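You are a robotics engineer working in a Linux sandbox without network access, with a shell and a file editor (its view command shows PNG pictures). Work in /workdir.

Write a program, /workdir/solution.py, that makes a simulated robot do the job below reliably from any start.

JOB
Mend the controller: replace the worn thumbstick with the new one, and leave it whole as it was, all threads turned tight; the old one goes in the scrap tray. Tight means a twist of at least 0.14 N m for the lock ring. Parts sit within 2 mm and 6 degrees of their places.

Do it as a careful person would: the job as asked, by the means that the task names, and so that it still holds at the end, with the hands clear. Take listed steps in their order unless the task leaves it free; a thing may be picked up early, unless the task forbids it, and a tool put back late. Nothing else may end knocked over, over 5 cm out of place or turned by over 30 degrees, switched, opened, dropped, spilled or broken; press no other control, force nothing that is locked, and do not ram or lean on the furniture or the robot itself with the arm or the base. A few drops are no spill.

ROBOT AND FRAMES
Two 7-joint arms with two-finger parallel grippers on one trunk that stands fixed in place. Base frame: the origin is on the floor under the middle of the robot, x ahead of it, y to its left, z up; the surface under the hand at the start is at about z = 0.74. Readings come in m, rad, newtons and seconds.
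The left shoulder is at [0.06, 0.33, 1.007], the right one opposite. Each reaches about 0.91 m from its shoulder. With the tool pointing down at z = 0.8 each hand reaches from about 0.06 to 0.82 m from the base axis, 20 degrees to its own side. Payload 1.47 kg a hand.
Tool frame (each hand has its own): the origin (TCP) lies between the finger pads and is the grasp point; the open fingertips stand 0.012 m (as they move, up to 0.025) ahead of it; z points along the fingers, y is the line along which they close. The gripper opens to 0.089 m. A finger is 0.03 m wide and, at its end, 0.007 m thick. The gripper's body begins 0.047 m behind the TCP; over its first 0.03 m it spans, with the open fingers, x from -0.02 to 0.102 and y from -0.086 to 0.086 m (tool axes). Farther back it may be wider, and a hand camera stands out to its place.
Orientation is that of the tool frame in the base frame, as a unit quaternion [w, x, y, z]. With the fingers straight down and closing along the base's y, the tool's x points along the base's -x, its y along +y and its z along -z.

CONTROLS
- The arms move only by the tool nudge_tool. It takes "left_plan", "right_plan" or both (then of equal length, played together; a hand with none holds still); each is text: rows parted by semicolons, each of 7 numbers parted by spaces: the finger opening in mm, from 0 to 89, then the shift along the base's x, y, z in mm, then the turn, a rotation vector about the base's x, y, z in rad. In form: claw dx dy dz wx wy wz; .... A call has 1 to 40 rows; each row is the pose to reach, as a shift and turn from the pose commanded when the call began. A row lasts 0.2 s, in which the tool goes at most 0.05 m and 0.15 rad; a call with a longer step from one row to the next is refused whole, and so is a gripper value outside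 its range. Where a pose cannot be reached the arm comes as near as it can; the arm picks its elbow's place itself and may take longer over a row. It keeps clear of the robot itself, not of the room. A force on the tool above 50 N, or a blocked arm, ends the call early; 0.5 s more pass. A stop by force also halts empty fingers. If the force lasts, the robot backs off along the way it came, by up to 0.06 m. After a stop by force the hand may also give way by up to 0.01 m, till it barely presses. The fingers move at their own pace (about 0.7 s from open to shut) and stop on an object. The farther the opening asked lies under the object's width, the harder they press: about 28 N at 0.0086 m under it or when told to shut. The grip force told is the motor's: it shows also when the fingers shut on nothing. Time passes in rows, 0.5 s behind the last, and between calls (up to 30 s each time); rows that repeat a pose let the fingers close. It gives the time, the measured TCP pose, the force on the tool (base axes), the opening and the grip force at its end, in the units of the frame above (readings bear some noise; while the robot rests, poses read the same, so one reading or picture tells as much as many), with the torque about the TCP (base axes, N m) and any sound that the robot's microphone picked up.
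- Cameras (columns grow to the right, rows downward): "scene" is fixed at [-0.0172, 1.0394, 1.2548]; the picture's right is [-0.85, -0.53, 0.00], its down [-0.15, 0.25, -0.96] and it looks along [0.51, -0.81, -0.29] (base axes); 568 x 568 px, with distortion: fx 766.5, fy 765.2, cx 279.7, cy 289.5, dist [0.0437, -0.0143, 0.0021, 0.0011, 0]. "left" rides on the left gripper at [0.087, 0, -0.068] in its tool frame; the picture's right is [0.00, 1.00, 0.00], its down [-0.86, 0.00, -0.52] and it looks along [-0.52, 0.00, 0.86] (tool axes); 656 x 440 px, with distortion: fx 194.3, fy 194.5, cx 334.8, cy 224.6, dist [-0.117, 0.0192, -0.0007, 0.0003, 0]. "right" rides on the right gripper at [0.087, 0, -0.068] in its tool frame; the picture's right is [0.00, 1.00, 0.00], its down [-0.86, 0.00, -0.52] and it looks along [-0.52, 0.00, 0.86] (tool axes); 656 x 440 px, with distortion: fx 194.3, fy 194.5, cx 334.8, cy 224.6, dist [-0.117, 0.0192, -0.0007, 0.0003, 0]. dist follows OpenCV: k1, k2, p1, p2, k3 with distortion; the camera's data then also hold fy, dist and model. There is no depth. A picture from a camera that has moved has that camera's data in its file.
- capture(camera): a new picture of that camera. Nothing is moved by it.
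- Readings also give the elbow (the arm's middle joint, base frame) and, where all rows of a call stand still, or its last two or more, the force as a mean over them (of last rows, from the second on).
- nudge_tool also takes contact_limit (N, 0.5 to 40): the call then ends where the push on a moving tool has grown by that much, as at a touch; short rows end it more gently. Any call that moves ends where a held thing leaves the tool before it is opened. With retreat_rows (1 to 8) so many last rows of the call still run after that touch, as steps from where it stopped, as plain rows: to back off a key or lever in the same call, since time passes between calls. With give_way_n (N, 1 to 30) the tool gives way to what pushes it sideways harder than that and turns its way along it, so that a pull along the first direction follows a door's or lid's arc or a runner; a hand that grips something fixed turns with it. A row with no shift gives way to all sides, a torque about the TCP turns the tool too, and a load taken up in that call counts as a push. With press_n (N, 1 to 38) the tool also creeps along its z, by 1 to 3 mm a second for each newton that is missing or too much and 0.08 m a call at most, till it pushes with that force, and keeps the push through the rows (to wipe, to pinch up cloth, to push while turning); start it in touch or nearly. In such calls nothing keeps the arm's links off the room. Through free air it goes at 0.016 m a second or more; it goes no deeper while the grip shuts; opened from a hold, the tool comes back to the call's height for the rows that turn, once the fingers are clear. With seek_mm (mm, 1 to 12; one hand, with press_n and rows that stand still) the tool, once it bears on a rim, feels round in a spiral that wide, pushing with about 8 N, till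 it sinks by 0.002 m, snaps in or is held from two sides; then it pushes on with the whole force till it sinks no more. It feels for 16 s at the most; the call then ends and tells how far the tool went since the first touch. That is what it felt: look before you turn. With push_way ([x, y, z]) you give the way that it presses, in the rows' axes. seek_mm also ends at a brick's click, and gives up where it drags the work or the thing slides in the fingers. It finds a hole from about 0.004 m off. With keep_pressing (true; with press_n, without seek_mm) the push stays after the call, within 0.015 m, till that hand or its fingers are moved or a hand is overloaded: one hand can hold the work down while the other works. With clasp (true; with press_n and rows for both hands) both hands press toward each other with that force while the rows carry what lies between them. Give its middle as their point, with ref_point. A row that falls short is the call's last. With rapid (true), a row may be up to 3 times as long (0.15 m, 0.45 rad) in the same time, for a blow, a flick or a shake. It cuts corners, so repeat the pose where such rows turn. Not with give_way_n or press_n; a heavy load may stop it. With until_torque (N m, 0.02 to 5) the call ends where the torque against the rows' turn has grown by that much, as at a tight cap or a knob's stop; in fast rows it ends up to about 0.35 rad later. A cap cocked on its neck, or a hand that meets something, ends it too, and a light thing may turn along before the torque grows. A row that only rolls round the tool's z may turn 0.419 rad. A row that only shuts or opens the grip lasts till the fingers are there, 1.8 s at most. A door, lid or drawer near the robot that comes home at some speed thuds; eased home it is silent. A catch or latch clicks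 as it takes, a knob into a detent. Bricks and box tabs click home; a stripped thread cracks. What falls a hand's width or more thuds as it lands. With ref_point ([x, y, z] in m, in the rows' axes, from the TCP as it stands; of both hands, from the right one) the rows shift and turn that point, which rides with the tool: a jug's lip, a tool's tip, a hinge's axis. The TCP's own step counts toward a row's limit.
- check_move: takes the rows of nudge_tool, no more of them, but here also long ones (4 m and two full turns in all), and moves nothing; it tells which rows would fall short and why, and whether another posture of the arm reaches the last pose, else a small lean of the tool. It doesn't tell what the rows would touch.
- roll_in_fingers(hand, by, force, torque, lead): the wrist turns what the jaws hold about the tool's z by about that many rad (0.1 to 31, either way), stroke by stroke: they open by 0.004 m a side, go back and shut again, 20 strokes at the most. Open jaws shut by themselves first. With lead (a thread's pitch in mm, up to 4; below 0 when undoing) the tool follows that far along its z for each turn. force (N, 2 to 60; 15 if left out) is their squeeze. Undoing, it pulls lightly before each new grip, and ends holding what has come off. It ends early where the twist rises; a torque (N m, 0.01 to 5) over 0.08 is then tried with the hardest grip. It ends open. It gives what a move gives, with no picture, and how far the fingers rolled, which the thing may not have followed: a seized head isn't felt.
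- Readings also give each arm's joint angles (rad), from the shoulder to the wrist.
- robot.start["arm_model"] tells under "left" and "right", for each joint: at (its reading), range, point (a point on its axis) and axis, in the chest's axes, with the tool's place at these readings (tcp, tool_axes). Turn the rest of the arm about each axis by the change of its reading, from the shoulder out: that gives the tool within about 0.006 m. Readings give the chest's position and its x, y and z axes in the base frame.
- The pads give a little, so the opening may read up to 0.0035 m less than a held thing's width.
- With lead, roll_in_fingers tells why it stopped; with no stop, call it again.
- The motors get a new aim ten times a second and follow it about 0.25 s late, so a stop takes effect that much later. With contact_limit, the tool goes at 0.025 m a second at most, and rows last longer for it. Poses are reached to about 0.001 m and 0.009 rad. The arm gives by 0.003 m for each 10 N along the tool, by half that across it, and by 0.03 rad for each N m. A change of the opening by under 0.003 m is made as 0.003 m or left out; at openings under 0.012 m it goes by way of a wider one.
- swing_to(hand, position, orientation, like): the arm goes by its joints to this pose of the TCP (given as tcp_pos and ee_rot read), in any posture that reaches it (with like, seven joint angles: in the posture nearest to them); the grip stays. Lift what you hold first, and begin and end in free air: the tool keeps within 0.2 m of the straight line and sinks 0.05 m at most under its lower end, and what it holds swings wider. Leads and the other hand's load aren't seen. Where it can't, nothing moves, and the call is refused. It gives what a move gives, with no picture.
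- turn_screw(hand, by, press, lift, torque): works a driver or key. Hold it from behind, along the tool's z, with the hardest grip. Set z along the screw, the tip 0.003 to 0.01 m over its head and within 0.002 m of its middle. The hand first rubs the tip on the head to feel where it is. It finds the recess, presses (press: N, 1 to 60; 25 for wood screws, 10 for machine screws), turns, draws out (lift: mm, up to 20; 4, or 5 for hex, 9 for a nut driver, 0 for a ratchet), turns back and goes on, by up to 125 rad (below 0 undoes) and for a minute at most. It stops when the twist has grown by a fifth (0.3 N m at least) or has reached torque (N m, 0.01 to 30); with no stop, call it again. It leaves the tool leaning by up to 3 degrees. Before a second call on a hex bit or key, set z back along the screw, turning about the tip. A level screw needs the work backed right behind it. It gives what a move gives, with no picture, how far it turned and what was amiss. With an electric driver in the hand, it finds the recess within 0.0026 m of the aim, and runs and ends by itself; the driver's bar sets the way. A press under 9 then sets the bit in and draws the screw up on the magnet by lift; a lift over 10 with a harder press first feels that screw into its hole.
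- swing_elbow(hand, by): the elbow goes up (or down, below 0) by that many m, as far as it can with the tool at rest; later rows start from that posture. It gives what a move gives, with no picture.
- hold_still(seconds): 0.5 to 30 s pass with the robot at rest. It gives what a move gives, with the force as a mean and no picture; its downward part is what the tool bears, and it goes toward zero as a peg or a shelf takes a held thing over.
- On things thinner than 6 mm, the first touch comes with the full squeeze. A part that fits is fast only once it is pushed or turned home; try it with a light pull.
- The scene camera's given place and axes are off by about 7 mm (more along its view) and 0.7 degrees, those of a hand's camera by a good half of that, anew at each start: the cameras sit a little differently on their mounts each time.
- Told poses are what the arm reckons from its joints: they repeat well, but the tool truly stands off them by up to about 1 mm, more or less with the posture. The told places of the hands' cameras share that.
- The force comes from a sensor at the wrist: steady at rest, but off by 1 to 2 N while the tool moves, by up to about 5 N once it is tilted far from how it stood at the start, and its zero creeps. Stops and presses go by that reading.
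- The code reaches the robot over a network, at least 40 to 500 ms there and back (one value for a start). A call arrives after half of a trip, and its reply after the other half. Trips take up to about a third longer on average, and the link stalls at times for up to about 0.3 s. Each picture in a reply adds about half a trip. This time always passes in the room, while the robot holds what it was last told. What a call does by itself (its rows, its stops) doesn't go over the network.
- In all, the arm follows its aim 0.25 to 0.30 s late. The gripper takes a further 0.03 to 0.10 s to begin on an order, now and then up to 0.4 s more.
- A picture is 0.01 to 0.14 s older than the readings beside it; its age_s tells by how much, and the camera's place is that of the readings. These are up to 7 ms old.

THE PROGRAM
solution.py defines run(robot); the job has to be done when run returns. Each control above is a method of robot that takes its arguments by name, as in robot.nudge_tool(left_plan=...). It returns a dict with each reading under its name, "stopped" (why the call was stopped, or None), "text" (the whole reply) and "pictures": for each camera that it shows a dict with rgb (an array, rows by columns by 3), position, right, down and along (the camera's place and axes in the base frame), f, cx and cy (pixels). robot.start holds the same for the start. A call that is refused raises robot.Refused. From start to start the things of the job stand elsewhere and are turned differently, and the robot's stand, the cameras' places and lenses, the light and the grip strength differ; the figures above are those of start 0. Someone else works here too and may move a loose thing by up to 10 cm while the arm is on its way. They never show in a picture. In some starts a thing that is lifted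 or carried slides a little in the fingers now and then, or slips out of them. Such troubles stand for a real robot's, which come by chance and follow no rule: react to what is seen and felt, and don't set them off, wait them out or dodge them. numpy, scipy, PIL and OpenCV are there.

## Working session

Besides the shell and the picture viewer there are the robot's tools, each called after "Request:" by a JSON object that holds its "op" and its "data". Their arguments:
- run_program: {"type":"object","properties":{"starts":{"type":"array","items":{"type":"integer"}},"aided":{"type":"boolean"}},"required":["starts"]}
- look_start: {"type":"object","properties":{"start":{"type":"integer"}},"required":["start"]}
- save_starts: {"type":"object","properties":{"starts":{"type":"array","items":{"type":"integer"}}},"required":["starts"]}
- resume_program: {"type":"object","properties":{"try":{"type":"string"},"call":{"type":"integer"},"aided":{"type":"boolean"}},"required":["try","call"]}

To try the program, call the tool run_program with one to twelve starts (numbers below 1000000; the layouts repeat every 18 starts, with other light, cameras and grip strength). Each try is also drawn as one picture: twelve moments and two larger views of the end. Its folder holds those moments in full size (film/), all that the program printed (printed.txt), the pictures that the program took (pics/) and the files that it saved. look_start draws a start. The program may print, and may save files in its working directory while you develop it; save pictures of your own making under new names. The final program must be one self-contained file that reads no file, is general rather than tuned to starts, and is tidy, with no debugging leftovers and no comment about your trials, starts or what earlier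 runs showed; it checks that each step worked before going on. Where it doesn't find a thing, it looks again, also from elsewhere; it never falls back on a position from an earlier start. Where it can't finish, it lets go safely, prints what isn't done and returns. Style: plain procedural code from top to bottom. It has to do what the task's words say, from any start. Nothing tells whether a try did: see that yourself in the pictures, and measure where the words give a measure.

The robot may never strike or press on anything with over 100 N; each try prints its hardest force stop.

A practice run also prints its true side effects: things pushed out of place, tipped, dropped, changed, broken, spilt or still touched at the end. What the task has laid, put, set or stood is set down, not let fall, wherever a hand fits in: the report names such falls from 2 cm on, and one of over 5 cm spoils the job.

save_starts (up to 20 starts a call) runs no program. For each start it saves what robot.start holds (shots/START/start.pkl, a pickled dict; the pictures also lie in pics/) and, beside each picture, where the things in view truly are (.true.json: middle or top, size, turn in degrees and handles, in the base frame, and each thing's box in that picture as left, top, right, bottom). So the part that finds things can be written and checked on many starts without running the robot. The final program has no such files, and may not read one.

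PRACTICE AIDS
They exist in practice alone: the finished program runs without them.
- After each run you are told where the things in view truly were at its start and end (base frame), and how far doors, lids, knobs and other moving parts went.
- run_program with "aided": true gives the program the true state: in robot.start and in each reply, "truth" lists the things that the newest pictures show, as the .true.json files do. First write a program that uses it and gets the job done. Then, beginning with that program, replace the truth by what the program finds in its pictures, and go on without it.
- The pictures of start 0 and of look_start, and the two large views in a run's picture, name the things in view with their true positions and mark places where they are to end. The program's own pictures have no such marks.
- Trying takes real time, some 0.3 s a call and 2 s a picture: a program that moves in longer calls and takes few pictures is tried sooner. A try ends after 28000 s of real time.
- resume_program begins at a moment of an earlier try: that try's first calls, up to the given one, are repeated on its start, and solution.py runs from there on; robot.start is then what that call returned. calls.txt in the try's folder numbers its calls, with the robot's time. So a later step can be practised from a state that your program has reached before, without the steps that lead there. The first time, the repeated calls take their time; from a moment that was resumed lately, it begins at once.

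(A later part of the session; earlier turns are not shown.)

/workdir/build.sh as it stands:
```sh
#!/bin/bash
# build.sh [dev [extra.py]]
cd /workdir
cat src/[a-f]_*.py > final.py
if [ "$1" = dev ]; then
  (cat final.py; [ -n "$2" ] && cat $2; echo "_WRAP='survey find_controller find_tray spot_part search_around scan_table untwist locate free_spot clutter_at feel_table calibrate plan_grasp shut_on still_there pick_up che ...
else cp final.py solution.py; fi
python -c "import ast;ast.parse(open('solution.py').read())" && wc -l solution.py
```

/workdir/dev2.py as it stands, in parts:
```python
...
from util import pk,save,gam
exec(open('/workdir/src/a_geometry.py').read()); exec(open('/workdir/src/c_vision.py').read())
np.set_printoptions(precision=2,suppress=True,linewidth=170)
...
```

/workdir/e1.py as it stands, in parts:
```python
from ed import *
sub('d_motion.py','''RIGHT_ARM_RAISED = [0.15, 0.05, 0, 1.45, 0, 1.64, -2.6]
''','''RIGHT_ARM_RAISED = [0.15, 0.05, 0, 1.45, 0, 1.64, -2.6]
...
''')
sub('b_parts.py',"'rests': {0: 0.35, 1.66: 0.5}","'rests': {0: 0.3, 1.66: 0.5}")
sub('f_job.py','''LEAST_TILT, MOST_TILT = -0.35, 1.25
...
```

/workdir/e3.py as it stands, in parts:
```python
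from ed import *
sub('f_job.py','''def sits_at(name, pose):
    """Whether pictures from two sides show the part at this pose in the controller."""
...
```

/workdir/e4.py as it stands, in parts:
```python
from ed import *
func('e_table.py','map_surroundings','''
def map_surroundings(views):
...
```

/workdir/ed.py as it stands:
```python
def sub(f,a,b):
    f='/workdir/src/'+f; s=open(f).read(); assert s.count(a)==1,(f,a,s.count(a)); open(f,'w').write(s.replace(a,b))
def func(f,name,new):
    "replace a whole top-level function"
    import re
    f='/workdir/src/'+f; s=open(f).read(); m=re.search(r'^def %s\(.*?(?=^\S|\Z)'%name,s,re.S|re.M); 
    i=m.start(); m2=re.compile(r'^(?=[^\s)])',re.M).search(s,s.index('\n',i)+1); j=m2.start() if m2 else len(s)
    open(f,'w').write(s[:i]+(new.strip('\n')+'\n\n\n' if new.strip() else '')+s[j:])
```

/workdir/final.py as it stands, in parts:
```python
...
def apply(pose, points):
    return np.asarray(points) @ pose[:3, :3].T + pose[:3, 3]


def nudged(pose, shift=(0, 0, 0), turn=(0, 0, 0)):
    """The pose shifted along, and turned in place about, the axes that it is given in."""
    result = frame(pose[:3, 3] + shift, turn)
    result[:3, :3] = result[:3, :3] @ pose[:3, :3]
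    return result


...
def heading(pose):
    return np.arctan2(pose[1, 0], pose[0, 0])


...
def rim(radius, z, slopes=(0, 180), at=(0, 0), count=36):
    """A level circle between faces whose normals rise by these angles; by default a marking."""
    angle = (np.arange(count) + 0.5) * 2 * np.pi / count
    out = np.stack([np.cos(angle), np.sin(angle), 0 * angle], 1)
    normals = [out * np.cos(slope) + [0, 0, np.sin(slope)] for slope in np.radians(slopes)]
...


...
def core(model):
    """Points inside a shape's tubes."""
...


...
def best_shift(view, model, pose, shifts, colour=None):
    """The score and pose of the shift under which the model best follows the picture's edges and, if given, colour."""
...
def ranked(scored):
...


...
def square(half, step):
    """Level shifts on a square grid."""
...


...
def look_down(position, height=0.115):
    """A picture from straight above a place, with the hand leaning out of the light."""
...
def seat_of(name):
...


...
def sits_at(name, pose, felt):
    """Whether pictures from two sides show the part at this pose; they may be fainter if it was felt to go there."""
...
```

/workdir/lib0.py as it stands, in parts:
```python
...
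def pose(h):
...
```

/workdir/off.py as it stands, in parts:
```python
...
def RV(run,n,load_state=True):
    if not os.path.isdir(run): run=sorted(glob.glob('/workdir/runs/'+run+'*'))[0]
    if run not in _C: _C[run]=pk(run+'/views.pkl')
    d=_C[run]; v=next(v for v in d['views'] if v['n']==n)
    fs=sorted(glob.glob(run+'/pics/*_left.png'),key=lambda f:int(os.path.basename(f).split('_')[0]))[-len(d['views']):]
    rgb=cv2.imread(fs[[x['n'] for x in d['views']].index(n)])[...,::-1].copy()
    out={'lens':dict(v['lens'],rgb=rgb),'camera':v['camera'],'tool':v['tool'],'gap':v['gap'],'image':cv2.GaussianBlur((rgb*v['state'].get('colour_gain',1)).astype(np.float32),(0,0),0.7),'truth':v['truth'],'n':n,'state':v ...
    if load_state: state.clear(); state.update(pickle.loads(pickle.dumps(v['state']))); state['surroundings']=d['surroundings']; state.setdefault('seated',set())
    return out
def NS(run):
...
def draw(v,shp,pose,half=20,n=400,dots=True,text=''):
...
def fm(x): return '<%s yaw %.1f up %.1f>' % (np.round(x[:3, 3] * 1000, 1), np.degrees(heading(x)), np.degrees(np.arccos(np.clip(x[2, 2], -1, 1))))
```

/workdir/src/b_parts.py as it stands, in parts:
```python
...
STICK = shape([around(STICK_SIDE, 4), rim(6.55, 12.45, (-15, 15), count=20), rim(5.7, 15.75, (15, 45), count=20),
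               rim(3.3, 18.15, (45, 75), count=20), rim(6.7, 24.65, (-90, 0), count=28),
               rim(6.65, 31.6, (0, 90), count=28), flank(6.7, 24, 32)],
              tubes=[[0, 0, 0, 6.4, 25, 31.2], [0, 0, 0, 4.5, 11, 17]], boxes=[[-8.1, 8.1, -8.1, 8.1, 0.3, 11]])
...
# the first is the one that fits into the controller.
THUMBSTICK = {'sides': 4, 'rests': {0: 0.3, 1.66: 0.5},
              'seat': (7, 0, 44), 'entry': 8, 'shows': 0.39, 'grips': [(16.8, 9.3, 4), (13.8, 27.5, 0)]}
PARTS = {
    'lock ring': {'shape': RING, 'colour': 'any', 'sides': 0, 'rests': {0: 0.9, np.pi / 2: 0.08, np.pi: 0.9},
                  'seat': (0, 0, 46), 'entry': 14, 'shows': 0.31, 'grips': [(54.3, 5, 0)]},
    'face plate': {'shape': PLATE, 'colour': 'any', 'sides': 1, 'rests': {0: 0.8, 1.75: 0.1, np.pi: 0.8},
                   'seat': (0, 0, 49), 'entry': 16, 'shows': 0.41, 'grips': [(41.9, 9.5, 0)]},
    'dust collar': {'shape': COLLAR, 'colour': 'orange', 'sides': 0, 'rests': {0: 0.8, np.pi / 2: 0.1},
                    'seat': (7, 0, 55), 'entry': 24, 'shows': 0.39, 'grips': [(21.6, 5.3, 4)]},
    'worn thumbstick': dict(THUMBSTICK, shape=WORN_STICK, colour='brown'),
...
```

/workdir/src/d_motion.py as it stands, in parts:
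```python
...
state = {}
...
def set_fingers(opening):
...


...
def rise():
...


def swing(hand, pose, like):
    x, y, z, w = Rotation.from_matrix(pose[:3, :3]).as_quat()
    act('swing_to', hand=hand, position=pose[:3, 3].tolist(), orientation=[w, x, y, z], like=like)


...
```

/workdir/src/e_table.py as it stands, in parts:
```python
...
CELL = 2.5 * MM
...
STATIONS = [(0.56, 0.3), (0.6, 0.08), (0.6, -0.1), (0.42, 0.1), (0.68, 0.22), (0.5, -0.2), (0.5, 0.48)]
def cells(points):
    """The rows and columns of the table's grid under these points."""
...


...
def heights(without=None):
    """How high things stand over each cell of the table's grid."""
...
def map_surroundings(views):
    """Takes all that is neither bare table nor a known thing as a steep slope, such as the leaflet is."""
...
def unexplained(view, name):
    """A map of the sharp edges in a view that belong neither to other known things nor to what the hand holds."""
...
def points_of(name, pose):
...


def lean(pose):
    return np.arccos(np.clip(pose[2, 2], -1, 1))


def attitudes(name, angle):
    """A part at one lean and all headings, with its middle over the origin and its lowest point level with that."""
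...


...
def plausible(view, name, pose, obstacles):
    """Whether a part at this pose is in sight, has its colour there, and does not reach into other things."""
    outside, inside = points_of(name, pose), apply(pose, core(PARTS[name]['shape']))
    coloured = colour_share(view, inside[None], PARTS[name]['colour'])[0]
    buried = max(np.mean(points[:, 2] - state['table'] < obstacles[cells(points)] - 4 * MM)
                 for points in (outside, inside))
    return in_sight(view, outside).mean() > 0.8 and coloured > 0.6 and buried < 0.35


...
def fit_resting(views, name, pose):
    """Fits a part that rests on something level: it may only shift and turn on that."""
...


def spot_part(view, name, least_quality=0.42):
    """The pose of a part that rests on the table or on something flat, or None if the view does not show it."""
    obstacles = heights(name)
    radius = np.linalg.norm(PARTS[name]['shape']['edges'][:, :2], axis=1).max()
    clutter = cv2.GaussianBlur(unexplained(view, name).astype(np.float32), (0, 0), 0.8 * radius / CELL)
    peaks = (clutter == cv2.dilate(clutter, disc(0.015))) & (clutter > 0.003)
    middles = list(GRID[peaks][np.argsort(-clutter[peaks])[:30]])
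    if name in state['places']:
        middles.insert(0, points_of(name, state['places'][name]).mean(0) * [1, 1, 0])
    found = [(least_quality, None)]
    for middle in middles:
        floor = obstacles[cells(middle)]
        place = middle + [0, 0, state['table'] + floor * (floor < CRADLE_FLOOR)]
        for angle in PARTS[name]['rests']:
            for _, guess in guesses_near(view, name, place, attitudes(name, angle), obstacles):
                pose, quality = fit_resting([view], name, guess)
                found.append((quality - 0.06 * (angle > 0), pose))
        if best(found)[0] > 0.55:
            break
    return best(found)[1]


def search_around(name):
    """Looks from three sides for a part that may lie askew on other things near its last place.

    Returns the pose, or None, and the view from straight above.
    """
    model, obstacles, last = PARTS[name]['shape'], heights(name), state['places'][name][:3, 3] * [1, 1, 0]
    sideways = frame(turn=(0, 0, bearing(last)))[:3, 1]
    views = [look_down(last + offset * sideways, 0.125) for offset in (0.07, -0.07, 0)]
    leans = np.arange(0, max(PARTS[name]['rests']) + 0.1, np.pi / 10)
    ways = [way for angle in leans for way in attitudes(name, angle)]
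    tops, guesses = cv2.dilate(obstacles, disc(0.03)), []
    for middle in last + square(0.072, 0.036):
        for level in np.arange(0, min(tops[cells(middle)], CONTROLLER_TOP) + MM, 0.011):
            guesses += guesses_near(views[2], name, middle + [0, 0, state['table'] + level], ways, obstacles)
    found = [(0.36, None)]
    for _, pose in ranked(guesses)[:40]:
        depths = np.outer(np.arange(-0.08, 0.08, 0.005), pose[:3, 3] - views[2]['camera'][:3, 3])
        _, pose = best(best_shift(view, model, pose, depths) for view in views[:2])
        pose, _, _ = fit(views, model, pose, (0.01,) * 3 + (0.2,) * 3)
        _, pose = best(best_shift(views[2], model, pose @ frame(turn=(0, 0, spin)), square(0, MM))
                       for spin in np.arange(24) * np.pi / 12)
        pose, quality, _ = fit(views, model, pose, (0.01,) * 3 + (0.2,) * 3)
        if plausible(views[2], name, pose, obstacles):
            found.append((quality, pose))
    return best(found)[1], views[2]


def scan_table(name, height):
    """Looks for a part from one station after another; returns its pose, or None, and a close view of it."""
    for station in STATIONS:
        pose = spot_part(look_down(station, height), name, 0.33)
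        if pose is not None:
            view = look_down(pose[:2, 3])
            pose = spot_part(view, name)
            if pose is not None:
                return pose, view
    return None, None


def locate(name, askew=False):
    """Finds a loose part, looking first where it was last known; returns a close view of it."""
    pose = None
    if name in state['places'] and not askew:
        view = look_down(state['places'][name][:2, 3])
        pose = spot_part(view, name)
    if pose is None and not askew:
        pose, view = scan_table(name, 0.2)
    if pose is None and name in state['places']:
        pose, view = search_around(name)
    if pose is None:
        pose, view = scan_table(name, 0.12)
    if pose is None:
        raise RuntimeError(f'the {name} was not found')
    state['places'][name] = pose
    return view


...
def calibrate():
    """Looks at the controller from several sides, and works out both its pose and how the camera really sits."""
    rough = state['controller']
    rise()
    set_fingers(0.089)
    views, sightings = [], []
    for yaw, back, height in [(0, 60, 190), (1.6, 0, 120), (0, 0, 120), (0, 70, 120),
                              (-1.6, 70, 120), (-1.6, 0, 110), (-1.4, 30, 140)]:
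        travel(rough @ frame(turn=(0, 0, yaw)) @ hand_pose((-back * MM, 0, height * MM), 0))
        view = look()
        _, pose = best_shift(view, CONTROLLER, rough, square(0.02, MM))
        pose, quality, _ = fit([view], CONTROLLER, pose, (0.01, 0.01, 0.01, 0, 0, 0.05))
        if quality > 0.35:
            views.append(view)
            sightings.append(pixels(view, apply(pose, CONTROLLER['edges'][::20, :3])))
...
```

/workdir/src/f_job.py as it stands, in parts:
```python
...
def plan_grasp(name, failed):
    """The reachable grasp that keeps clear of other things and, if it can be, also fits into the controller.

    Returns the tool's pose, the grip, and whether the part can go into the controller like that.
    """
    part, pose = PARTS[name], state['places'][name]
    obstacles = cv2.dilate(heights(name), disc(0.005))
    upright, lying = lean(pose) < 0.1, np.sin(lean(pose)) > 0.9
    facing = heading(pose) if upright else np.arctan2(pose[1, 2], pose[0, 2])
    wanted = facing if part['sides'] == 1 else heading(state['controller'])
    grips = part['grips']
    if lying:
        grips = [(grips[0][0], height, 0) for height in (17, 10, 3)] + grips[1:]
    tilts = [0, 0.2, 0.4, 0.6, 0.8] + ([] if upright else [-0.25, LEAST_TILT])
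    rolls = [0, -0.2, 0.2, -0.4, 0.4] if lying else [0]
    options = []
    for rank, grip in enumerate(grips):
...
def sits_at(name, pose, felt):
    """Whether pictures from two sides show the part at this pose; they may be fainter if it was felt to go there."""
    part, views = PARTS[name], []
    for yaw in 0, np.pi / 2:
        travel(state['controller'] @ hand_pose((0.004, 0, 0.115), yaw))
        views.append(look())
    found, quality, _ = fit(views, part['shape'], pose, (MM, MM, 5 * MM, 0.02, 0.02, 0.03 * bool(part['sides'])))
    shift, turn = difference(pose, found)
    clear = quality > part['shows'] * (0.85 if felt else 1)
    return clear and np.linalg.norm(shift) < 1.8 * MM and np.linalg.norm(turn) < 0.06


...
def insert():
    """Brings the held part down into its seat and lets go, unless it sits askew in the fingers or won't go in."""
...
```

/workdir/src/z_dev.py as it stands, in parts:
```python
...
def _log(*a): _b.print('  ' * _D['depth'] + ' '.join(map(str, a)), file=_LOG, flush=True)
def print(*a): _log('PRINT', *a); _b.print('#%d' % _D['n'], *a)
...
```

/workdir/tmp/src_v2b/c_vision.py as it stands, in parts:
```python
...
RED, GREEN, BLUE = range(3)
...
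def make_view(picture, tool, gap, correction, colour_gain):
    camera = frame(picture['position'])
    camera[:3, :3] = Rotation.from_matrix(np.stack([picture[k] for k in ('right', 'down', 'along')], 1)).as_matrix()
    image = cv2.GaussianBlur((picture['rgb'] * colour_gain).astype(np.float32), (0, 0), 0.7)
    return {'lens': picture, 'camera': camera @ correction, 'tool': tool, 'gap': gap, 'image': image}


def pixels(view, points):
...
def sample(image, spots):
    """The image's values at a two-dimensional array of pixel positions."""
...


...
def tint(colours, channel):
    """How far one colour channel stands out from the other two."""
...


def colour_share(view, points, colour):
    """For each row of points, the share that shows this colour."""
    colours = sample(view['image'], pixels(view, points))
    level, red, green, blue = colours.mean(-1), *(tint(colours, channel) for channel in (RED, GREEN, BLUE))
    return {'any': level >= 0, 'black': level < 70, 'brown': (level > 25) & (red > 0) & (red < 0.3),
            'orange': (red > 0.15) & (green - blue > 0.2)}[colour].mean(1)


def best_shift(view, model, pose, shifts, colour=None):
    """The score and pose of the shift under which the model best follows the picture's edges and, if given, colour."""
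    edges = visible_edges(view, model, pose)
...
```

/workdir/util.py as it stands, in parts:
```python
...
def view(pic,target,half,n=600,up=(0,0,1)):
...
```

```bash
cd /workdir && cat > e5.py <<'EOF'
from ed import *
sub('c_vision.py','''    return {'lens': picture, 'camera': camera @ correction, 'tool': tool, 'gap': gap, 'image': image}
''','''    ambient = cv2.medianBlur(np.clip(image.mean(2), 0, 255).astype(np.uint8), 71).astype(np.float32)
    return {'lens': picture, 'camera': camera @ correction, 'tool': tool, 'gap': gap, 'image': image,
            'ambient': ambient}
''')
func('c_vision.py','colour_share','''
def colour_share(view, points, colour):
    """For each row of points, the share that shows this colour."""
    spots = pixels(view, points)
    colours = sample(view['image'], spots)
    level, red, green, blue = colours.mean(-1), *(tint(colours, channel) for channel in (RED, GREEN, BLUE))
    light = level > 0.58 * sample(view['ambient'], spots)
    return {'any': level >= 0, 'black': level < 70, 'brown': light & (red > -0.04) & (red < 0.3),
            'orange': (red > 0.15) & (green - blue > 0.2)}[colour].mean(1)
''')
sub('b_parts.py',"'rests': {0: 0.3, 1.66: 0.5}","'rests': {0: 0.3, 1.66: 0.5, np.pi: 0.2}")
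sub('f_job.py',"facing = heading(pose) if upright else np.arctan2(pose[1, 2], pose[0, 2])","facing = heading(pose) if np.sin(lean(pose)) < 0.1 else np.arctan2(pose[1, 2], pose[0, 2])")
sub('f_job.py','''    part, views = PARTS[name], []
    for yaw in 0, np.pi / 2:''','''    part, views = PARTS[name], []
    open_wide()
    for yaw in 0, np.pi / 2:''')
sub('d_motion.py','''def swing(hand, pose, like):''','''def open_wide():
    """Lifts the hand clear and takes the fingers out of the camera's way."""
    rise()
    set_fingers(0.089)


def swing(hand, pose, like):''')
sub('e_table.py','''    rise()
    set_fingers(0.089)
''','''    open_wide()
''')
sub('e_table.py','''    pose = None
    if name in state['places'] and not askew:''','''    pose = None
    open_wide()
    if name in state['places'] and not askew:''')
s=open('off.py').read()
if 'ambient' not in s:
    s=s.replace("    if load_state:","    out['ambient']=cv2.medianBlur(np.clip(out['image'].mean(2),0,255).astype(np.uint8),71).astype(np.float32)\n    if load_state:"); open('off.py','w').write(s)
EOF
python e5.py; cat > t33.py <<'EOF'
from off import *
for run,name,n0,k in [('021_start156','worn thumbstick',99,5),('021_start137','worn thumbstick',170,9),('021_start155','worn thumbstick',132,3),('019_start137','worn thumbstick',122,3),('019_start127','worn thumbstick',120,8),('021_start127','worn thumbstick',112,4),('021_start153','worn thumbstick',95,4)]:
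    N=NS(run); n=[x[0] for x in N if 'controller' not in x[1]][1:]; V=[RV(run,j) for j in n]; RV(run,N[len(n)+1][0]); state['surroundings']=state['surroundings']*0; state['places']={}; map_surroundings(V); S=state['surroundings']
    for n,st,T in [x for x in N if x[0]>n0][:k]:
        v=RV(run,n); state['surroundings']=S; state['held']=None; t=time.time(); p=spot_part(v,name)
        s='%s %d %s T %s %s %.1fs'%(run,n,p is not None and (fm(p),(points_of(name,p).mean(0)*1000).round(),round(fit_resting([v],name,p)[1],2)),T[name]['centre'],T[name]['tilt'],time.time()-t)
        print(s)
EOF
python t33.py
```

```text
021_start156 101 False T [0.783, -0.093, 0.748] 95 4.1s
021_start156 103 False T [0.783, -0.093, 0.748] 95 3.5s
021_start156 105 False T [0.783, -0.093, 0.748] 95 4.1s
021_start156 107 ('<[916.3 -48.2 739.3] yaw 3.4 up 0.0>', array([916., -48., 757.]), 0.45) T [0.783, -0.093, 0.748] 95 6.5s
021_start156 109 False T [0.783, -0.093, 0.748] 95 2.5s
021_start137 172 ('<[585.    9.1 771.3] yaw -110.8 up 180.0>', array([585.,   9., 754.]), 0.5) T [0.583, 0.008, 0.748] 95 5.5s
021_start137 174 ('<[565.6  13.7 749.1] yaw 160.3 up 95.1>', array([582.,   8., 748.]), 0.61) T [0.583, 0.008, 0.748] 95 0.5s
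021_start137 179 ('<[567.1  13.5 749.1] yaw 159.9 up 95.1>', array([584.,   7., 748.]), 0.67) T [0.583, 0.008, 0.748] 95 0.5s
021_start137 181 ('<[567.2  13.4 749.1] yaw 159.8 up 95.1>', array([584.,   7., 748.]), 0.65) T [0.583, 0.008, 0.748] 95 0.5s
021_start137 186 ('<[583.6  -6.2 771.3] yaw 179.0 up 180.0>', array([584.,  -6., 754.]), 0.53) T [0.582, -0.002, 0.748] 95 5.8s
021_start137 190 ('<[565.9   3.7 749.1] yaw 159.8 up 95.1>', array([582.,  -2., 748.]), 0.66) T [0.582, -0.002, 0.748] 95 0.5s
021_start137 193 False T [0.582, -0.002, 0.748] 95 4.8s
021_start137 195 ('<[564.5   3.  749.1] yaw 160.8 up 95.1>', array([581.,  -3., 748.]), 0.61) T [0.582, -0.002, 0.748] 95 0.5s
021_start137 197 ('<[569.1 -14.9 771.3] yaw -107.2 up 180.0>', array([569., -15., 754.]), 0.69) T [0.582, -0.002, 0.748] 95 2.6s
021_start155 134 ('<[580.1  97.4 771.7] yaw -107.1 up 180.0>', array([580.,  97., 754.]), 0.62) T [0.577, 0.087, 0.757] 180 2.6s
021_start155 136 ('<[718.  308.8 771.7] yaw -169.9 up 180.0>', array([718., 309., 754.]), 0.58) T [0.577, 0.087, 0.757] 180 2.9s
021_start155 138 ('<[787.6 325.3 739.2] yaw 9.3 up 0.0>', array([788., 325., 757.]), 0.46) T [0.577, 0.087, 0.757] 180 2.4s
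019_start137 124 ('<[547.6  15.1 749.1] yaw 73.5 up 95.1>', array([543.,  -2., 748.]), 0.7) T [0.543, -0.001, 0.748] 95 0.5s
019_start137 126 ('<[547.2  14.7 749.1] yaw 73.0 up 95.1>', array([542.,  -2., 748.]), 0.76) T [0.543, -0.001, 0.748] 95 0.5s
019_start137 131 ('<[546.6  13.7 749.1] yaw 74.1 up 95.1>', array([542.,  -3., 748.]), 0.7) T [0.543, -0.001, 0.748] 95 0.6s
019_start127 121 ('<[639.2  50.  750.4] yaw -121.9 up 95.1>', array([648.,  65., 749.]), 0.72) T [0.648, 0.063, 0.748] 95 0.8s
019_start127 123 ('<[639.3  49.9 750.4] yaw -121.2 up 95.1>', array([648.,  65., 749.]), 0.75) T [0.648, 0.063, 0.748] 95 0.5s
019_start127 129 ('<[640.7  51.9 750.4] yaw -121.0 up 95.1>', array([650.,  67., 749.]), 0.85) T [0.648, 0.063, 0.748] 95 0.6s
019_start127 132 ('<[639.3  49.9 750.4] yaw -120.8 up 95.1>', array([648.,  65., 749.]), 0.84) T [0.648, 0.063, 0.748] 95 0.5s
019_start127 138 ('<[640.4  51.6 750.4] yaw -121.2 up 95.1>', array([649.,  67., 749.]), 0.8) T [0.648, 0.063, 0.748] 95 0.5s
019_start127 141 ('<[639.5  49.9 750.4] yaw -120.6 up 95.1>', array([648.,  65., 749.]), 0.71) T [0.648, 0.063, 0.748] 95 0.5s
019_start127 143 ('<[640.   50.3 750.4] yaw -121.2 up 95.1>', array([649.,  65., 749.]), 0.77) T [0.648, 0.063, 0.748] 95 0.6s
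019_start127 145 ('<[638.8  49.7 750.4] yaw -122.2 up 95.1>', array([648.,  65., 749.]), 0.66) T [0.648, 0.063, 0.748] 95 0.5s
021_start127 114 ('<[717.9 -68.6 750.1] yaw -24.2 up 95.1>', array([702., -61., 749.]), 0.6) T [0.702, -0.064, 0.748] 95 2.0s
021_start127 116 ('<[700.3 -59.1 772.3] yaw -111.9 up 180.0>', array([700., -59., 755.]), 1.03) T [0.702, -0.064, 0.748] 95 0.6s
021_start127 124 ('<[716.8 -67.4 750.1] yaw -17.3 up 95.1>', array([700., -62., 749.]), 0.7) T [0.702, -0.064, 0.748] 95 0.6s
021_start127 126 ('<[716.5 -67.7 750.1] yaw -17.7 up 95.1>', array([700., -62., 749.]), 0.68) T [0.702, -0.064, 0.748] 95 0.6s
021_start153 97 ('<[479.6 -54.6 750.6] yaw -13.8 up 95.1>', array([463., -50., 749.]), 0.65) T [0.462, -0.05, 0.748] 95 0.7s
021_start153 99 ('<[480.1 -54.3 750.6] yaw -14.5 up 95.1>', array([463., -50., 749.]), 0.82) T [0.462, -0.05, 0.748] 95 0.5s
021_start153 105 ('<[476.7 -53.6 750.6] yaw -14.6 up 95.1>', array([460., -49., 749.]), 0.68) T [0.462, -0.05, 0.748] 95 0.5s
021_start153 109 ('<[480.2 -54.2 750.6] yaw -13.5 up 95.1>', array([463., -50., 749.]), 0.83) T [0.462, -0.05, 0.748] 95 0.5s
```

```bash
cd /workdir && cat > e6.py <<'EOF'
from ed import *
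sub('b_parts.py',"'rests': {0: 0.3, 1.66: 0.5, np.pi: 0.2}","'rests': {0: 0.3, 1.66: 0.5}")
sub('b_parts.py',"""                    'seat': (7, 0, 55), 'entry': 24, 'shows': 0.39, 'grips': [(21.6, 5.3, 4)]},""","""                    'seat': (7, 0, 55), 'entry': 24, 'shows': 0.39, 'grips': [(21.6, 5.3, 4)], 'reversible': True},""")
sub('e_table.py',"""    leans = np.arange(0, max(PARTS[name]['rests']) + 0.1, np.pi / 10)
""","""    leans = np.arange(6 if PARTS[name].get('reversible') else 11) * np.pi / 10
""")
func('e_table.py','scan_table','''
def scan_table(name, height):
    """Looks for a part from one station after another; returns its pose, or None, and a close view of it.

    It has to show at one place from two points, which a picture of it on the leaflet does not.
    """
    for x, y in STATIONS:
        first = spot_part(look_down((x, y), height), name, 0.33)
        second = None if first is None else spot_part(look_down((x, y + 0.06), height), name, 0.33)
        if second is not None and np.linalg.norm(middle_of(name, first) - middle_of(name, second)) < 0.012:
            view = look_down(second[:2, 3])
            pose = spot_part(view, name)
            if pose is not None:
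                return pose, view
    return None, None
''')
sub('e_table.py','''def lean(pose):''','''def middle_of(name, pose):
    """The point of the grid's plane that lies under a part's middle."""
    return points_of(name, pose).mean(0) * [1, 1, 0]


def lean(pose):''')
sub('e_table.py',"middles.insert(0, points_of(name, state['places'][name]).mean(0) * [1, 1, 0])","middles.insert(0, middle_of(name, state['places'][name]))")
EOF
python e6.py; cat > t34.py <<'EOF'
from off import *
name='worn thumbstick'; ims=[]
for n in 101,107:
    v=RV('021_start156',n); state['held']=None; ob=heights(name); place=np.array([0.783,-0.093,state['table']])
    clutter = cv2.GaussianBlur(unexplained(v, name).astype(np.float32), (0, 0), 0.8 * 0.012 / CELL)
    r,c=cells(place); print('clutter',clutter[r-6:r+6,c-6:c+6].max(),'ob',ob[r,c])
    sc=ranked(best_shift(v,STICK,nudged(w,place),square(0.018,0.0012),'brown') for w in attitudes(name,1.66))
    for s,p in sc[:3]:
        p2,q=fit_resting([v],name,p); print(round(s,3),fm(p),plausible(v,name,p,ob),colour_share(v,apply(p,core(STICK))[None],'brown'),round(q,2))
    ims.append(draw(v,STICK,sc[0][1]))
EOF
python t34.py
```

```text
clutter 0.11441847 ob 0.0
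0.117 <[773.4 -77.2 749.6] yaw 120.0 up 95.1> False [0.5] 0.54
0.064 <[ 792.6 -110.   749.6] yaw -60.0 up 95.1> False [0.5] 0.34
0.062 <[777.3 -75.3 749.6] yaw 105.0 up 95.1> False [0.5] 0.36
clutter 0.17819916 ob 0.0
0.152 <[773.4 -79.6 749.6] yaw 120.0 up 95.1> True [1.] 0.4
0.108 <[772.3 -81.1 749.6] yaw 135.0 up 95.1> True [0.83] 0.41
0.076 <[ 764.5 -101.4  749.6] yaw 180.0 up 95.1> False [0.5] 0.3
```

```bash
cd /workdir && cat > e7.py <<'EOF'
from ed import *
func('b_parts.py','core','''
''') if False else None
func('a_geometry.py','core','''
def core(model):
    """Points inside a shape's first tube, which has the part's colour."""
    x, y, inner, outer, bottom, top = model['tubes'][0]
    return rim((inner + outer) / 2, (bottom + top) / 2, at=(x, y), count=12)[:, :3]
''')
EOF
grep -n "def core" src/*.py; python e7.py; python t33.py | cut -c1-150
cat > hook_neg.py <<'EOF'


# ---- practice only: what the empty socket looks like
_scrap0 = scrap
def scrap(name):
    _scrap0(name)
    _log('NEG'); sits_at('new thumbstick', seat_of('new thumbstick'), False)
EOF
cat hook_stick.py hook_neg.py > hook_both.py; ./build.sh dev hook_both.py; awk 'length>120' final.py
```

```text
src/a_geometry.py:101:def core(model):
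021_start156 101 ('<[773.9 -77.6 749.6] yaw 119.0 up 95.1>', array([782., -93., 748.]), 0.54) T [0.783, -0.093, 0.748] 95 2.7s
021_start156 103 False T [0.783, -0.093, 0.748] 95 2.5s
021_start156 105 False T [0.783, -0.093, 0.748] 95 3.0s
021_start156 107 False T [0.783, -0.093, 0.748] 95 4.7s
021_start156 109 False T [0.783, -0.093, 0.748] 95 1.9s
021_start137 172 ('<[565.5  14.1 749.1] yaw 161.3 up 95.1>', array([582.,   9., 748.]), 0.49) T [0.583, 0.008, 0.748] 95 4.2s
021_start137 174 ('<[565.6  13.7 749.1] yaw 160.3 up 95.1>', array([582.,   8., 748.]), 0.61) T [0.583, 0.008, 0.748] 95 0.6s
021_start137 179 ('<[567.1  13.4 749.1] yaw 160.2 up 95.1>', array([584.,   7., 748.]), 0.67) T [0.583, 0.008, 0.748] 95 0.5s
021_start137 181 ('<[567.2  13.4 749.1] yaw 159.8 up 95.1>', array([584.,   7., 748.]), 0.65) T [0.583, 0.008, 0.748] 95 0.5s
021_start137 186 ('<[564.2   2.7 749.1] yaw 160.4 up 95.1>', array([581.,  -3., 748.]), 0.58) T [0.582, -0.002, 0.748] 95 4.4s
021_start137 190 ('<[565.9   3.7 749.1] yaw 159.8 up 95.1>', array([582.,  -2., 748.]), 0.66) T [0.582, -0.002, 0.748] 95 0.5s
021_start137 193 ('<[565.1   4.4 749.1] yaw 157.6 up 95.1>', array([581.,  -2., 748.]), 0.67) T [0.582, -0.002, 0.748] 95 0.5s
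021_start137 195 ('<[564.5   3.  749.1] yaw 160.8 up 95.1>', array([581.,  -3., 748.]), 0.61) T [0.582, -0.002, 0.748] 95 0.5s
021_start137 197 ('<[563.6   0.6 749.1] yaw 159.5 up 95.1>', array([580.,  -6., 748.]), 0.68) T [0.582, -0.002, 0.748] 95 0.5s
021_start155 134 ('<[579.6  89.7 739.2] yaw 8.0 up 0.0>', array([580.,  90., 757.]), 0.43) T [0.577, 0.087, 0.757] 180 2.1s
021_start155 136 False T [0.577, 0.087, 0.757] 180 2.5s
021_start155 138 ('<[787.6 325.3 739.2] yaw 9.3 up 0.0>', array([788., 325., 757.]), 0.46) T [0.577, 0.087, 0.757] 180 2.0s
019_start137 124 ('<[547.6  15.1 749.1] yaw 73.5 up 95.1>', array([543.,  -2., 748.]), 0.7) T [0.543, -0.001, 0.748] 95 0.5s
019_start137 126 ('<[547.2  14.7 749.1] yaw 73.0 up 95.1>', array([542.,  -2., 748.]), 0.76) T [0.543, -0.001, 0.748] 95 0.4s
019_start137 131 ('<[546.6  13.7 749.1] yaw 74.1 up 95.1>', array([542.,  -3., 748.]), 0.7) T [0.543, -0.001, 0.748] 95 0.4s
019_start127 121 ('<[639.2  50.  750.4] yaw -121.9 up 95.1>', array([648.,  65., 749.]), 0.72) T [0.648, 0.063, 0.748] 95 0.7s
019_start127 123 ('<[639.3  49.9 750.4] yaw -121.2 up 95.1>', array([648.,  65., 749.]), 0.75) T [0.648, 0.063, 0.748] 95 0.5s
019_start127 129 ('<[640.7  51.9 750.4] yaw -121.0 up 95.1>', array([650.,  67., 749.]), 0.85) T [0.648, 0.063, 0.748] 95 0.5s
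019_start127 132 ('<[639.3  49.9 750.4] yaw -120.8 up 95.1>', array([648.,  65., 749.]), 0.84) T [0.648, 0.063, 0.748] 95 0.5s
019_start127 138 ('<[640.4  51.6 750.4] yaw -121.2 up 95.1>', array([649.,  67., 749.]), 0.8) T [0.648, 0.063, 0.748] 95 0.5s
019_start127 141 ('<[639.5  49.9 750.4] yaw -120.6 up 95.1>', array([648.,  65., 749.]), 0.71) T [0.648, 0.063, 0.748] 95 0.5s
019_start127 143 ('<[640.   50.3 750.4] yaw -121.2 up 95.1>', array([649.,  65., 749.]), 0.77) T [0.648, 0.063, 0.748] 95 0.5s
019_start127 145 ('<[638.7  49.6 750.4] yaw -122.2 up 95.1>', array([648.,  64., 749.]), 0.66) T [0.648, 0.063, 0.748] 95 0.4s
021_start127 114 ('<[717.9 -68.6 750.1] yaw -24.2 up 95.1>', array([702., -61., 749.]), 0.6) T [0.702, -0.064, 0.748] 95 1.4s
021_start127 116 ('<[718.7 -67.6 750.1] yaw -17.0 up 95.1>', array([702., -63., 749.]), 0.73) T [0.702, -0.064, 0.748] 95 0.5s
021_start127 124 ('<[716.8 -67.4 750.1] yaw -17.3 up 95.1>', array([700., -62., 749.]), 0.7) T [0.702, -0.064, 0.748] 95 0.5s
021_start127 126 ('<[716.5 -67.7 750.1] yaw -17.7 up 95.1>', array([700., -62., 749.]), 0.68) T [0.702, -0.064, 0.748] 95 0.5s
021_start153 97 False T [0.462, -0.05, 0.748] 95 3.2s
021_start153 99 ('<[480.1 -54.3 750.6] yaw -14.5 up 95.1>', array([463., -50., 749.]), 0.82) T [0.462, -0.05, 0.748] 95 0.5s
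021_start153 105 ('<[476.7 -53.6 750.6] yaw -14.6 up 95.1>', array([460., -49., 749.]), 0.68) T [0.462, -0.05, 0.748] 95 0.4s
021_start153 109 ('<[480.2 -54.2 750.6] yaw -13.5 up 95.1>', array([463., -50., 749.]), 0.83) T [0.462, -0.05, 0.748] 95 0.4s
1436 solution.py
```

```bash
cd /workdir && cat > t34.py <<'EOF'
from off import *
name='worn thumbstick'; ims=[]
v=RV('021_start153',97); state['held']=None; ob=heights(name); place=np.array([0.462,-0.05,state['table']])
sc=ranked(best_shift(v,STICK,nudged(w,place),square(0.018,0.0012)) for w in attitudes(name,1.66))
for s,p in sc[:2]:
    p2,q=fit_resting([v],name,p); pts=apply(p2,core(STICK))[None]; col=sample(v['image'],pixels(v,pts))[0]; print(round(s,3),fm(p2),plausible(v,name,p,ob),colour_share(v,pts,'brown'),round(q,2),col.mean(1),tint(col,RED),sample(v['ambient'],pixels(v,pts))[0,0])
name='new thumbstick'
for run in sorted(glob.glob('runs/020*')):
    N=NS(run); n=[x[0] for x in N if 'controller' not in x[1]][1:]; V=[RV(run,j) for j in n]; c=RV(run,N[len(n)+1][0]); state['surroundings']=state['surroundings']*0; state['places']={}; map_surroundings(V)
    out=[]
    for v in V+[c]:
        p=spot_part(v,name); out.append(None if p is None else (int(np.linalg.norm(middle_of(name,p)[:2]-c['truth'][name]['centre'][:2])*1000),round(fit_resting([v],name,p)[1],2),round(lean(p),1)))
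    print(run[5:],out)
EOF
python t34.py | sed 's/np.float64//g'
```

```text
0.325 <[479.6 -54.6 750.6] yaw -13.9 up 95.1> False [0.5] 0.65 [35.62 36.04 39.41 45.44 53.82 60.48 65.04 64.96 61.48 53.65 44.59 38.16] [-0.   -0.01 -0.01  0.01  0.02  0.02  0.02  0.02  0.02  0.02  0.02  0.01] 82.9375
0.32 <[469.7 -73.2 750.6] yaw -95.8 up 95.1> False [0.] 0.54 [ 93.12  97.66 114.89 122.49 118.43  98.9   89.1   91.2  102.9  107.73  99.5   93.35] [-0.28 -0.24 -0.16 -0.14 -0.18 -0.29 -0.38 -0.36 -0.27 -0.24 -0.27 -0.29] 94.71875
020_start141 [(15, 0.6, (0.0)), (10, 0.5, (0.0)), (6, 0.66, (0.0)), (6, 0.65, (0.0))]
020_start142 [(7, 0.58, (0.0)), (5, 0.54, (0.0)), (4, 0.66, (0.0)), (4, 0.63, (0.0))]
020_start143 [(3, 0.59, (0.0)), (1, 0.66, (0.0)), (0, 0.63, (0.0)), (1, 0.58, (0.0))]
020_start144 [(8, 0.49, (0.0)), (7, 0.54, (0.0)), (17, 0.49, (1.7)), (7, 0.57, (0.0))]
020_start145 [(5, 0.56, (0.0)), (3, 0.55, (0.0)), (5, 0.62, (0.0)), (3, 0.68, (0.0))]
020_start146 [(4, 0.58, (0.0)), (1, 0.66, (0.0)), (1, 0.53, (0.0)), (1, 0.69, (0.0))]
020_start147 [(6, 0.56, (0.0)), (2, 0.59, (0.0)), (1, 0.66, (0.0)), (4, 0.55, (0.0))]
020_start148 [(6, 0.5, (0.0)), (6, 0.57, (0.0)), (5, 0.46, (0.0)), (5, 0.6, (0.0))]
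020_start149 [(5, 0.56, (0.0)), (0, 0.56, (0.0)), (3, 0.52, (0.0)), (3, 0.67, (0.0))]
020_start150 [(14, 0.55, (0.0)), (8, 0.5, (0.0)), (5, 0.61, (0.0)), (4, 0.72, (0.0))]
020_start151 [(6, 0.55, (0.0)), (4, 0.54, (0.0)), (5, 0.61, (0.0)), (3, 0.66, (0.0))]
020_start152 [None, (7, 0.59, (0.0)), (2, 0.62, (0.0)), (4, 0.57, (0.0))]
```

```bash
cd /workdir && sed -i "s/light = level > 0.58 \*/light = level > 0.48 */" src/c_vision.py && ./build.sh dev hook_both.py
```

```text
1436 solution.py
```

Request:
{"op": "run_program", "data": {"starts": [136,137,155,158,159,160,161,162], "aided": true}}

```text
start 136: the program ran to its end; ended at 881 s after 371 calls; force stops 0; side effects: none; picture: runs/022_start136/film.png
truly, at the start (base frame, m): new thumbstick middle [0.652, -0.068, 0.756], turned -167.0 degrees; face plate middle [0.675, 0.04, 0.798], turned -90.0 degrees; lock ring middle [0.675, 0.04, 0.788], turned -90.0 degrees; worn thumbstick middle [0.682, 0.04, 0.8], turned -90.0 degrees; scrap tray top [0.556, -0.177, 0.744], turned -173.0 degrees; scrap tray middle [0.556, -0.177, 0.753], turned -173.0 degrees
truly, at the end (base frame, m): new thumbstick middle [0.682, 0.04, 0.801], turned -90.0 degrees; face plate middle [0.675, 0.04, 0.798], turned -90.0 degrees; lock ring middle [0.675, 0.04, 0.788], turned -123.0 degrees; worn thumbstick middle [0.551, -0.172, 0.752], turned -46.0 degrees; scrap tray top [0.556, -0.177, 0.744], turned -173.0 degrees; leaflet middle [0.907, -0.03, 0.873], turned -85.0 degrees; scrap tray middle [0.556, -0.177, 0.753], turned -173.0 degrees
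#47 The lock ring slipped out of the fingers.
#119 The worn thumbstick slipped out of the fingers.
#164 The new thumbstick slipped out of the fingers.
#321 The lock ring slipped out of the fingers.
#366 The controller is mended, and the worn thumbstick is in the scrap tray.

start 137: the program ran to its end; ended at 1748 s after 605 calls; force stops 0; side effects: none; picture: runs/022_start137/film.png
truly, at the start (base frame, m): new thumbstick middle [0.578, -0.003, 0.756], turned 85.0 degrees; face plate middle [0.575, 0.14, 0.798], turned -90.0 degrees; lock ring middle [0.575, 0.14, 0.788], turned -90.0 degrees; worn thumbstick middle [0.582, 0.14, 0.8], turned -90.0 degrees; scrap tray top [0.509, -0.188, 0.744], turned -81.0 degrees; scrap tray middle [0.509, -0.188, 0.753], turned -81.0 degrees
truly, at the end (base frame, m): new thumbstick middle [0.582, 0.14, 0.801], turned -180.0 degrees; dust collar middle [0.582, 0.14, 0.799], turned -91.0 degrees; face plate middle [0.484, 0.282, 0.762], turned 86.0 degrees; lock ring middle [0.601, 0.278, 0.746], turned -90.0 degrees; worn thumbstick middle [0.495, -0.183, 0.752], turned -135.0 degrees; scrap tray top [0.51, -0.189, 0.744], turned -81.0 degrees; leaflet middle [0.838, 0.122, 0.873], turned -79.0 degrees; scrap tray middle [0.51, -0.189, 0.753], turned -81.0 degrees
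#62 The face plate slipped out of the fingers.
#171 The worn thumbstick slipped out of the fingers.
#214 The new thumbstick slipped out of the fingers.
#600 Stopped: the face plate could not be picked up. Not done: put in the face plate, screw on the lock ring.

start 155: the program ran to its end; ended at 681 s after 273 calls; force stops 0; side effects: none; picture: runs/022_start155/film.png
truly, at the start (base frame, m): new thumbstick middle [0.578, -0.003, 0.756], turned 85.0 degrees; face plate middle [0.575, 0.14, 0.798], turned -90.0 degrees; lock ring middle [0.575, 0.14, 0.788], turned -90.0 degrees; worn thumbstick middle [0.582, 0.14, 0.8], turned -90.0 degrees; scrap tray top [0.509, -0.189, 0.744], turned -81.0 degrees; scrap tray middle [0.509, -0.189, 0.753], turned -81.0 degrees
truly, at the end (base frame, m): new thumbstick middle [0.582, 0.14, 0.801], turned 90.0 degrees; face plate middle [0.575, 0.14, 0.798], turned -90.0 degrees; lock ring middle [0.575, 0.14, 0.788], turned -86.0 degrees; worn thumbstick middle [0.509, -0.185, 0.76], turned 41.0 degrees; scrap tray top [0.509, -0.189, 0.744], turned -81.0 degrees; leaflet middle [0.838, 0.122, 0.873], turned -79.0 degrees; scrap tray middle [0.509, -0.189, 0.753], turned -81.0 degrees
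#67 The face plate slipped out of the fingers.
#112 The worn thumbstick slipped out of the fingers.
#270 The controller is mended, and the worn thumbstick is in the scrap tray.

start 158: the program ran to its end; ended at 103 s after 53 calls; force stops 0; side effects: none; picture: runs/022_start158/film.png
truly, at the start (base frame, m): new thumbstick middle [0.614, -0.181, 0.756], turned -102.0 degrees; face plate middle [0.625, 0.04, 0.798], turned -90.0 degrees; lock ring middle [0.625, 0.04, 0.788], turned -90.0 degrees; worn thumbstick middle [0.632, 0.04, 0.8], turned -90.0 degrees; scrap tray top [0.465, -0.114, 0.744], turned -113.0 degrees; scrap tray middle [0.465, -0.114, 0.753], turned -113.0 degrees
truly, at the end (base frame, m): new thumbstick middle [0.614, -0.181, 0.756], turned -102.0 degrees; face plate middle [0.625, 0.04, 0.798], turned -90.0 degrees; lock ring middle [0.625, 0.04, 0.788], turned -90.0 degrees; worn thumbstick middle [0.632, 0.04, 0.8], turned -90.0 degrees; scrap tray top [0.465, -0.114, 0.744], turned -113.0 degrees; scrap tray middle [0.465, -0.114, 0.753], turned -113.0 degrees; leaflet middle [0.913, -0.04, 0.873], turned -93.0 degrees
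#52 Stopped: the controller could not be measured. Not done: take off the lock ring, take off the face plate, take off the dust collar, scrap the worn thumbstick, put in the new thumbstick, put in the dust collar, put in the face plate, screw on the lock ring.

start 159: the program ran to its end; ended at 1060 s after 420 calls; force stops 0; side effects: none; picture: runs/022_start159/film.png
truly, at the start (base frame, m): new thumbstick middle [0.54, -0.132, 0.756], turned -5.0 degrees; face plate middle [0.625, 0.09, 0.798], turned -90.0 degrees; lock ring middle [0.625, 0.09, 0.788], turned -90.0 degrees; worn thumbstick middle [0.632, 0.09, 0.8], turned -90.0 degrees; scrap tray top [0.674, -0.079, 0.744], turned 61.0 degrees; scrap tray middle [0.674, -0.079, 0.753], turned 61.0 degrees
truly, at the end (base frame, m): new thumbstick middle [0.632, 0.09, 0.801], turned 1.0 degrees; face plate middle [0.625, 0.09, 0.798], turned -90.0 degrees; lock ring middle [0.625, 0.09, 0.788], turned -20.0 degrees; worn thumbstick middle [0.674, -0.074, 0.752], turned 146.0 degrees; scrap tray top [0.674, -0.08, 0.744], turned 61.0 degrees; scrap tray middle [0.674, -0.08, 0.753], turned 61.0 degrees; leaflet middle [0.89, 0.135, 0.873], turned -82.0 degrees
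#45 The lock ring slipped out of the fingers.
#183 The dust collar slipped out of the fingers.
#220 The worn thumbstick slipped out of the fingers.
#286 The new thumbstick slipped out of the fingers.
#415 The controller is mended, and the worn thumbstick is in the scrap tray.

start 160: the program ran to its end; ended at 785 s after 296 calls; force stops 0; side effects: none; picture: runs/022_start160/film.png
truly, at the start (base frame, m): new thumbstick middle [0.607, -0.169, 0.756], turned -15.0 degrees; face plate middle [0.675, 0.14, 0.798], turned -90.0 degrees; lock ring middle [0.675, 0.14, 0.788], turned -90.0 degrees; worn thumbstick middle [0.682, 0.14, 0.8], turned -90.0 degrees; scrap tray top [0.639, -0.017, 0.744], turned 118.0 degrees; scrap tray middle [0.639, -0.017, 0.753], turned 118.0 degrees
truly, at the end (base frame, m): new thumbstick middle [0.682, 0.14, 0.801], turned 90.0 degrees; face plate middle [0.675, 0.14, 0.798], turned -90.0 degrees; lock ring middle [0.675, 0.14, 0.788], turned -89.0 degrees; worn thumbstick middle [0.634, -0.007, 0.76], turned -120.0 degrees; scrap tray top [0.639, -0.017, 0.744], turned 118.0 degrees; leaflet middle [0.873, 0.191, 0.873], turned -77.0 degrees; scrap tray middle [0.639, -0.017, 0.753], turned 118.0 degrees
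#126 The new thumbstick slipped out of the fingers.
#294 The controller is mended, and the worn thumbstick is in the scrap tray.

start 161: the program ran to its end; ended at 972 s after 333 calls; force stops 0; side effects: none; picture: runs/022_start161/film.png
truly, at the start (base frame, m): new thumbstick middle [0.571, -0.076, 0.756], turned -140.0 degrees; face plate middle [0.675, 0.04, 0.798], turned -90.0 degrees; lock ring middle [0.675, 0.04, 0.788], turned -90.0 degrees; worn thumbstick middle [0.682, 0.04, 0.8], turned -90.0 degrees; scrap tray top [0.697, -0.173, 0.744], turned -96.0 degrees; scrap tray middle [0.697, -0.173, 0.753], turned -96.0 degrees
truly, at the end (base frame, m): new thumbstick middle [0.682, 0.04, 0.801], turned -180.0 degrees; face plate middle [0.675, 0.041, 0.798], turned -90.0 degrees; lock ring middle [0.675, 0.04, 0.788], turned 2.0 degrees; worn thumbstick middle [0.681, -0.204, 0.752], turned -75.0 degrees; scrap tray top [0.697, -0.173, 0.744], turned -96.0 degrees; leaflet middle [0.909, 0.053, 0.873], turned -91.0 degrees; scrap tray middle [0.697, -0.173, 0.753], turned -96.0 degrees
#50 The lock ring slipped out of the fingers.
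#148 The worn thumbstick slipped out of the fingers.
#198 The new thumbstick slipped out of the fingers.
#329 The controller is mended, and the worn thumbstick is in the scrap tray.

start 162: the program ran to its end; ended at 877 s after 345 calls; force stops 0; side effects: none; picture: runs/022_start162/film.png
truly, at the start (base frame, m): new thumbstick middle [0.714, 0.22, 0.756], turned 160.0 degrees; face plate middle [0.675, 0.14, 0.798], turned -90.0 degrees; lock ring middle [0.675, 0.14, 0.788], turned -90.0 degrees; worn thumbstick middle [0.682, 0.14, 0.8], turned -90.0 degrees; scrap tray top [0.581, -0.006, 0.744], turned -85.0 degrees; scrap tray middle [0.581, -0.006, 0.753], turned -85.0 degrees
truly, at the end (base frame, m): new thumbstick middle [0.682, 0.14, 0.801], turned -180.0 degrees; face plate middle [0.675, 0.14, 0.798], turned -90.0 degrees; lock ring middle [0.675, 0.14, 0.788], turned -91.0 degrees; worn thumbstick middle [0.574, -0.002, 0.76], turned -137.0 degrees; scrap tray top [0.581, -0.006, 0.744], turned -85.0 degrees; leaflet middle [0.908, 0.117, 0.873], turned -84.0 degrees; scrap tray middle [0.581, -0.006, 0.753], turned -85.0 degrees
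#96 The worn thumbstick slipped out of the fingers.
#244 The dust collar slipped out of the fingers.
#342 The controller is mended, and the worn thumbstick is in the scrap tray.
```

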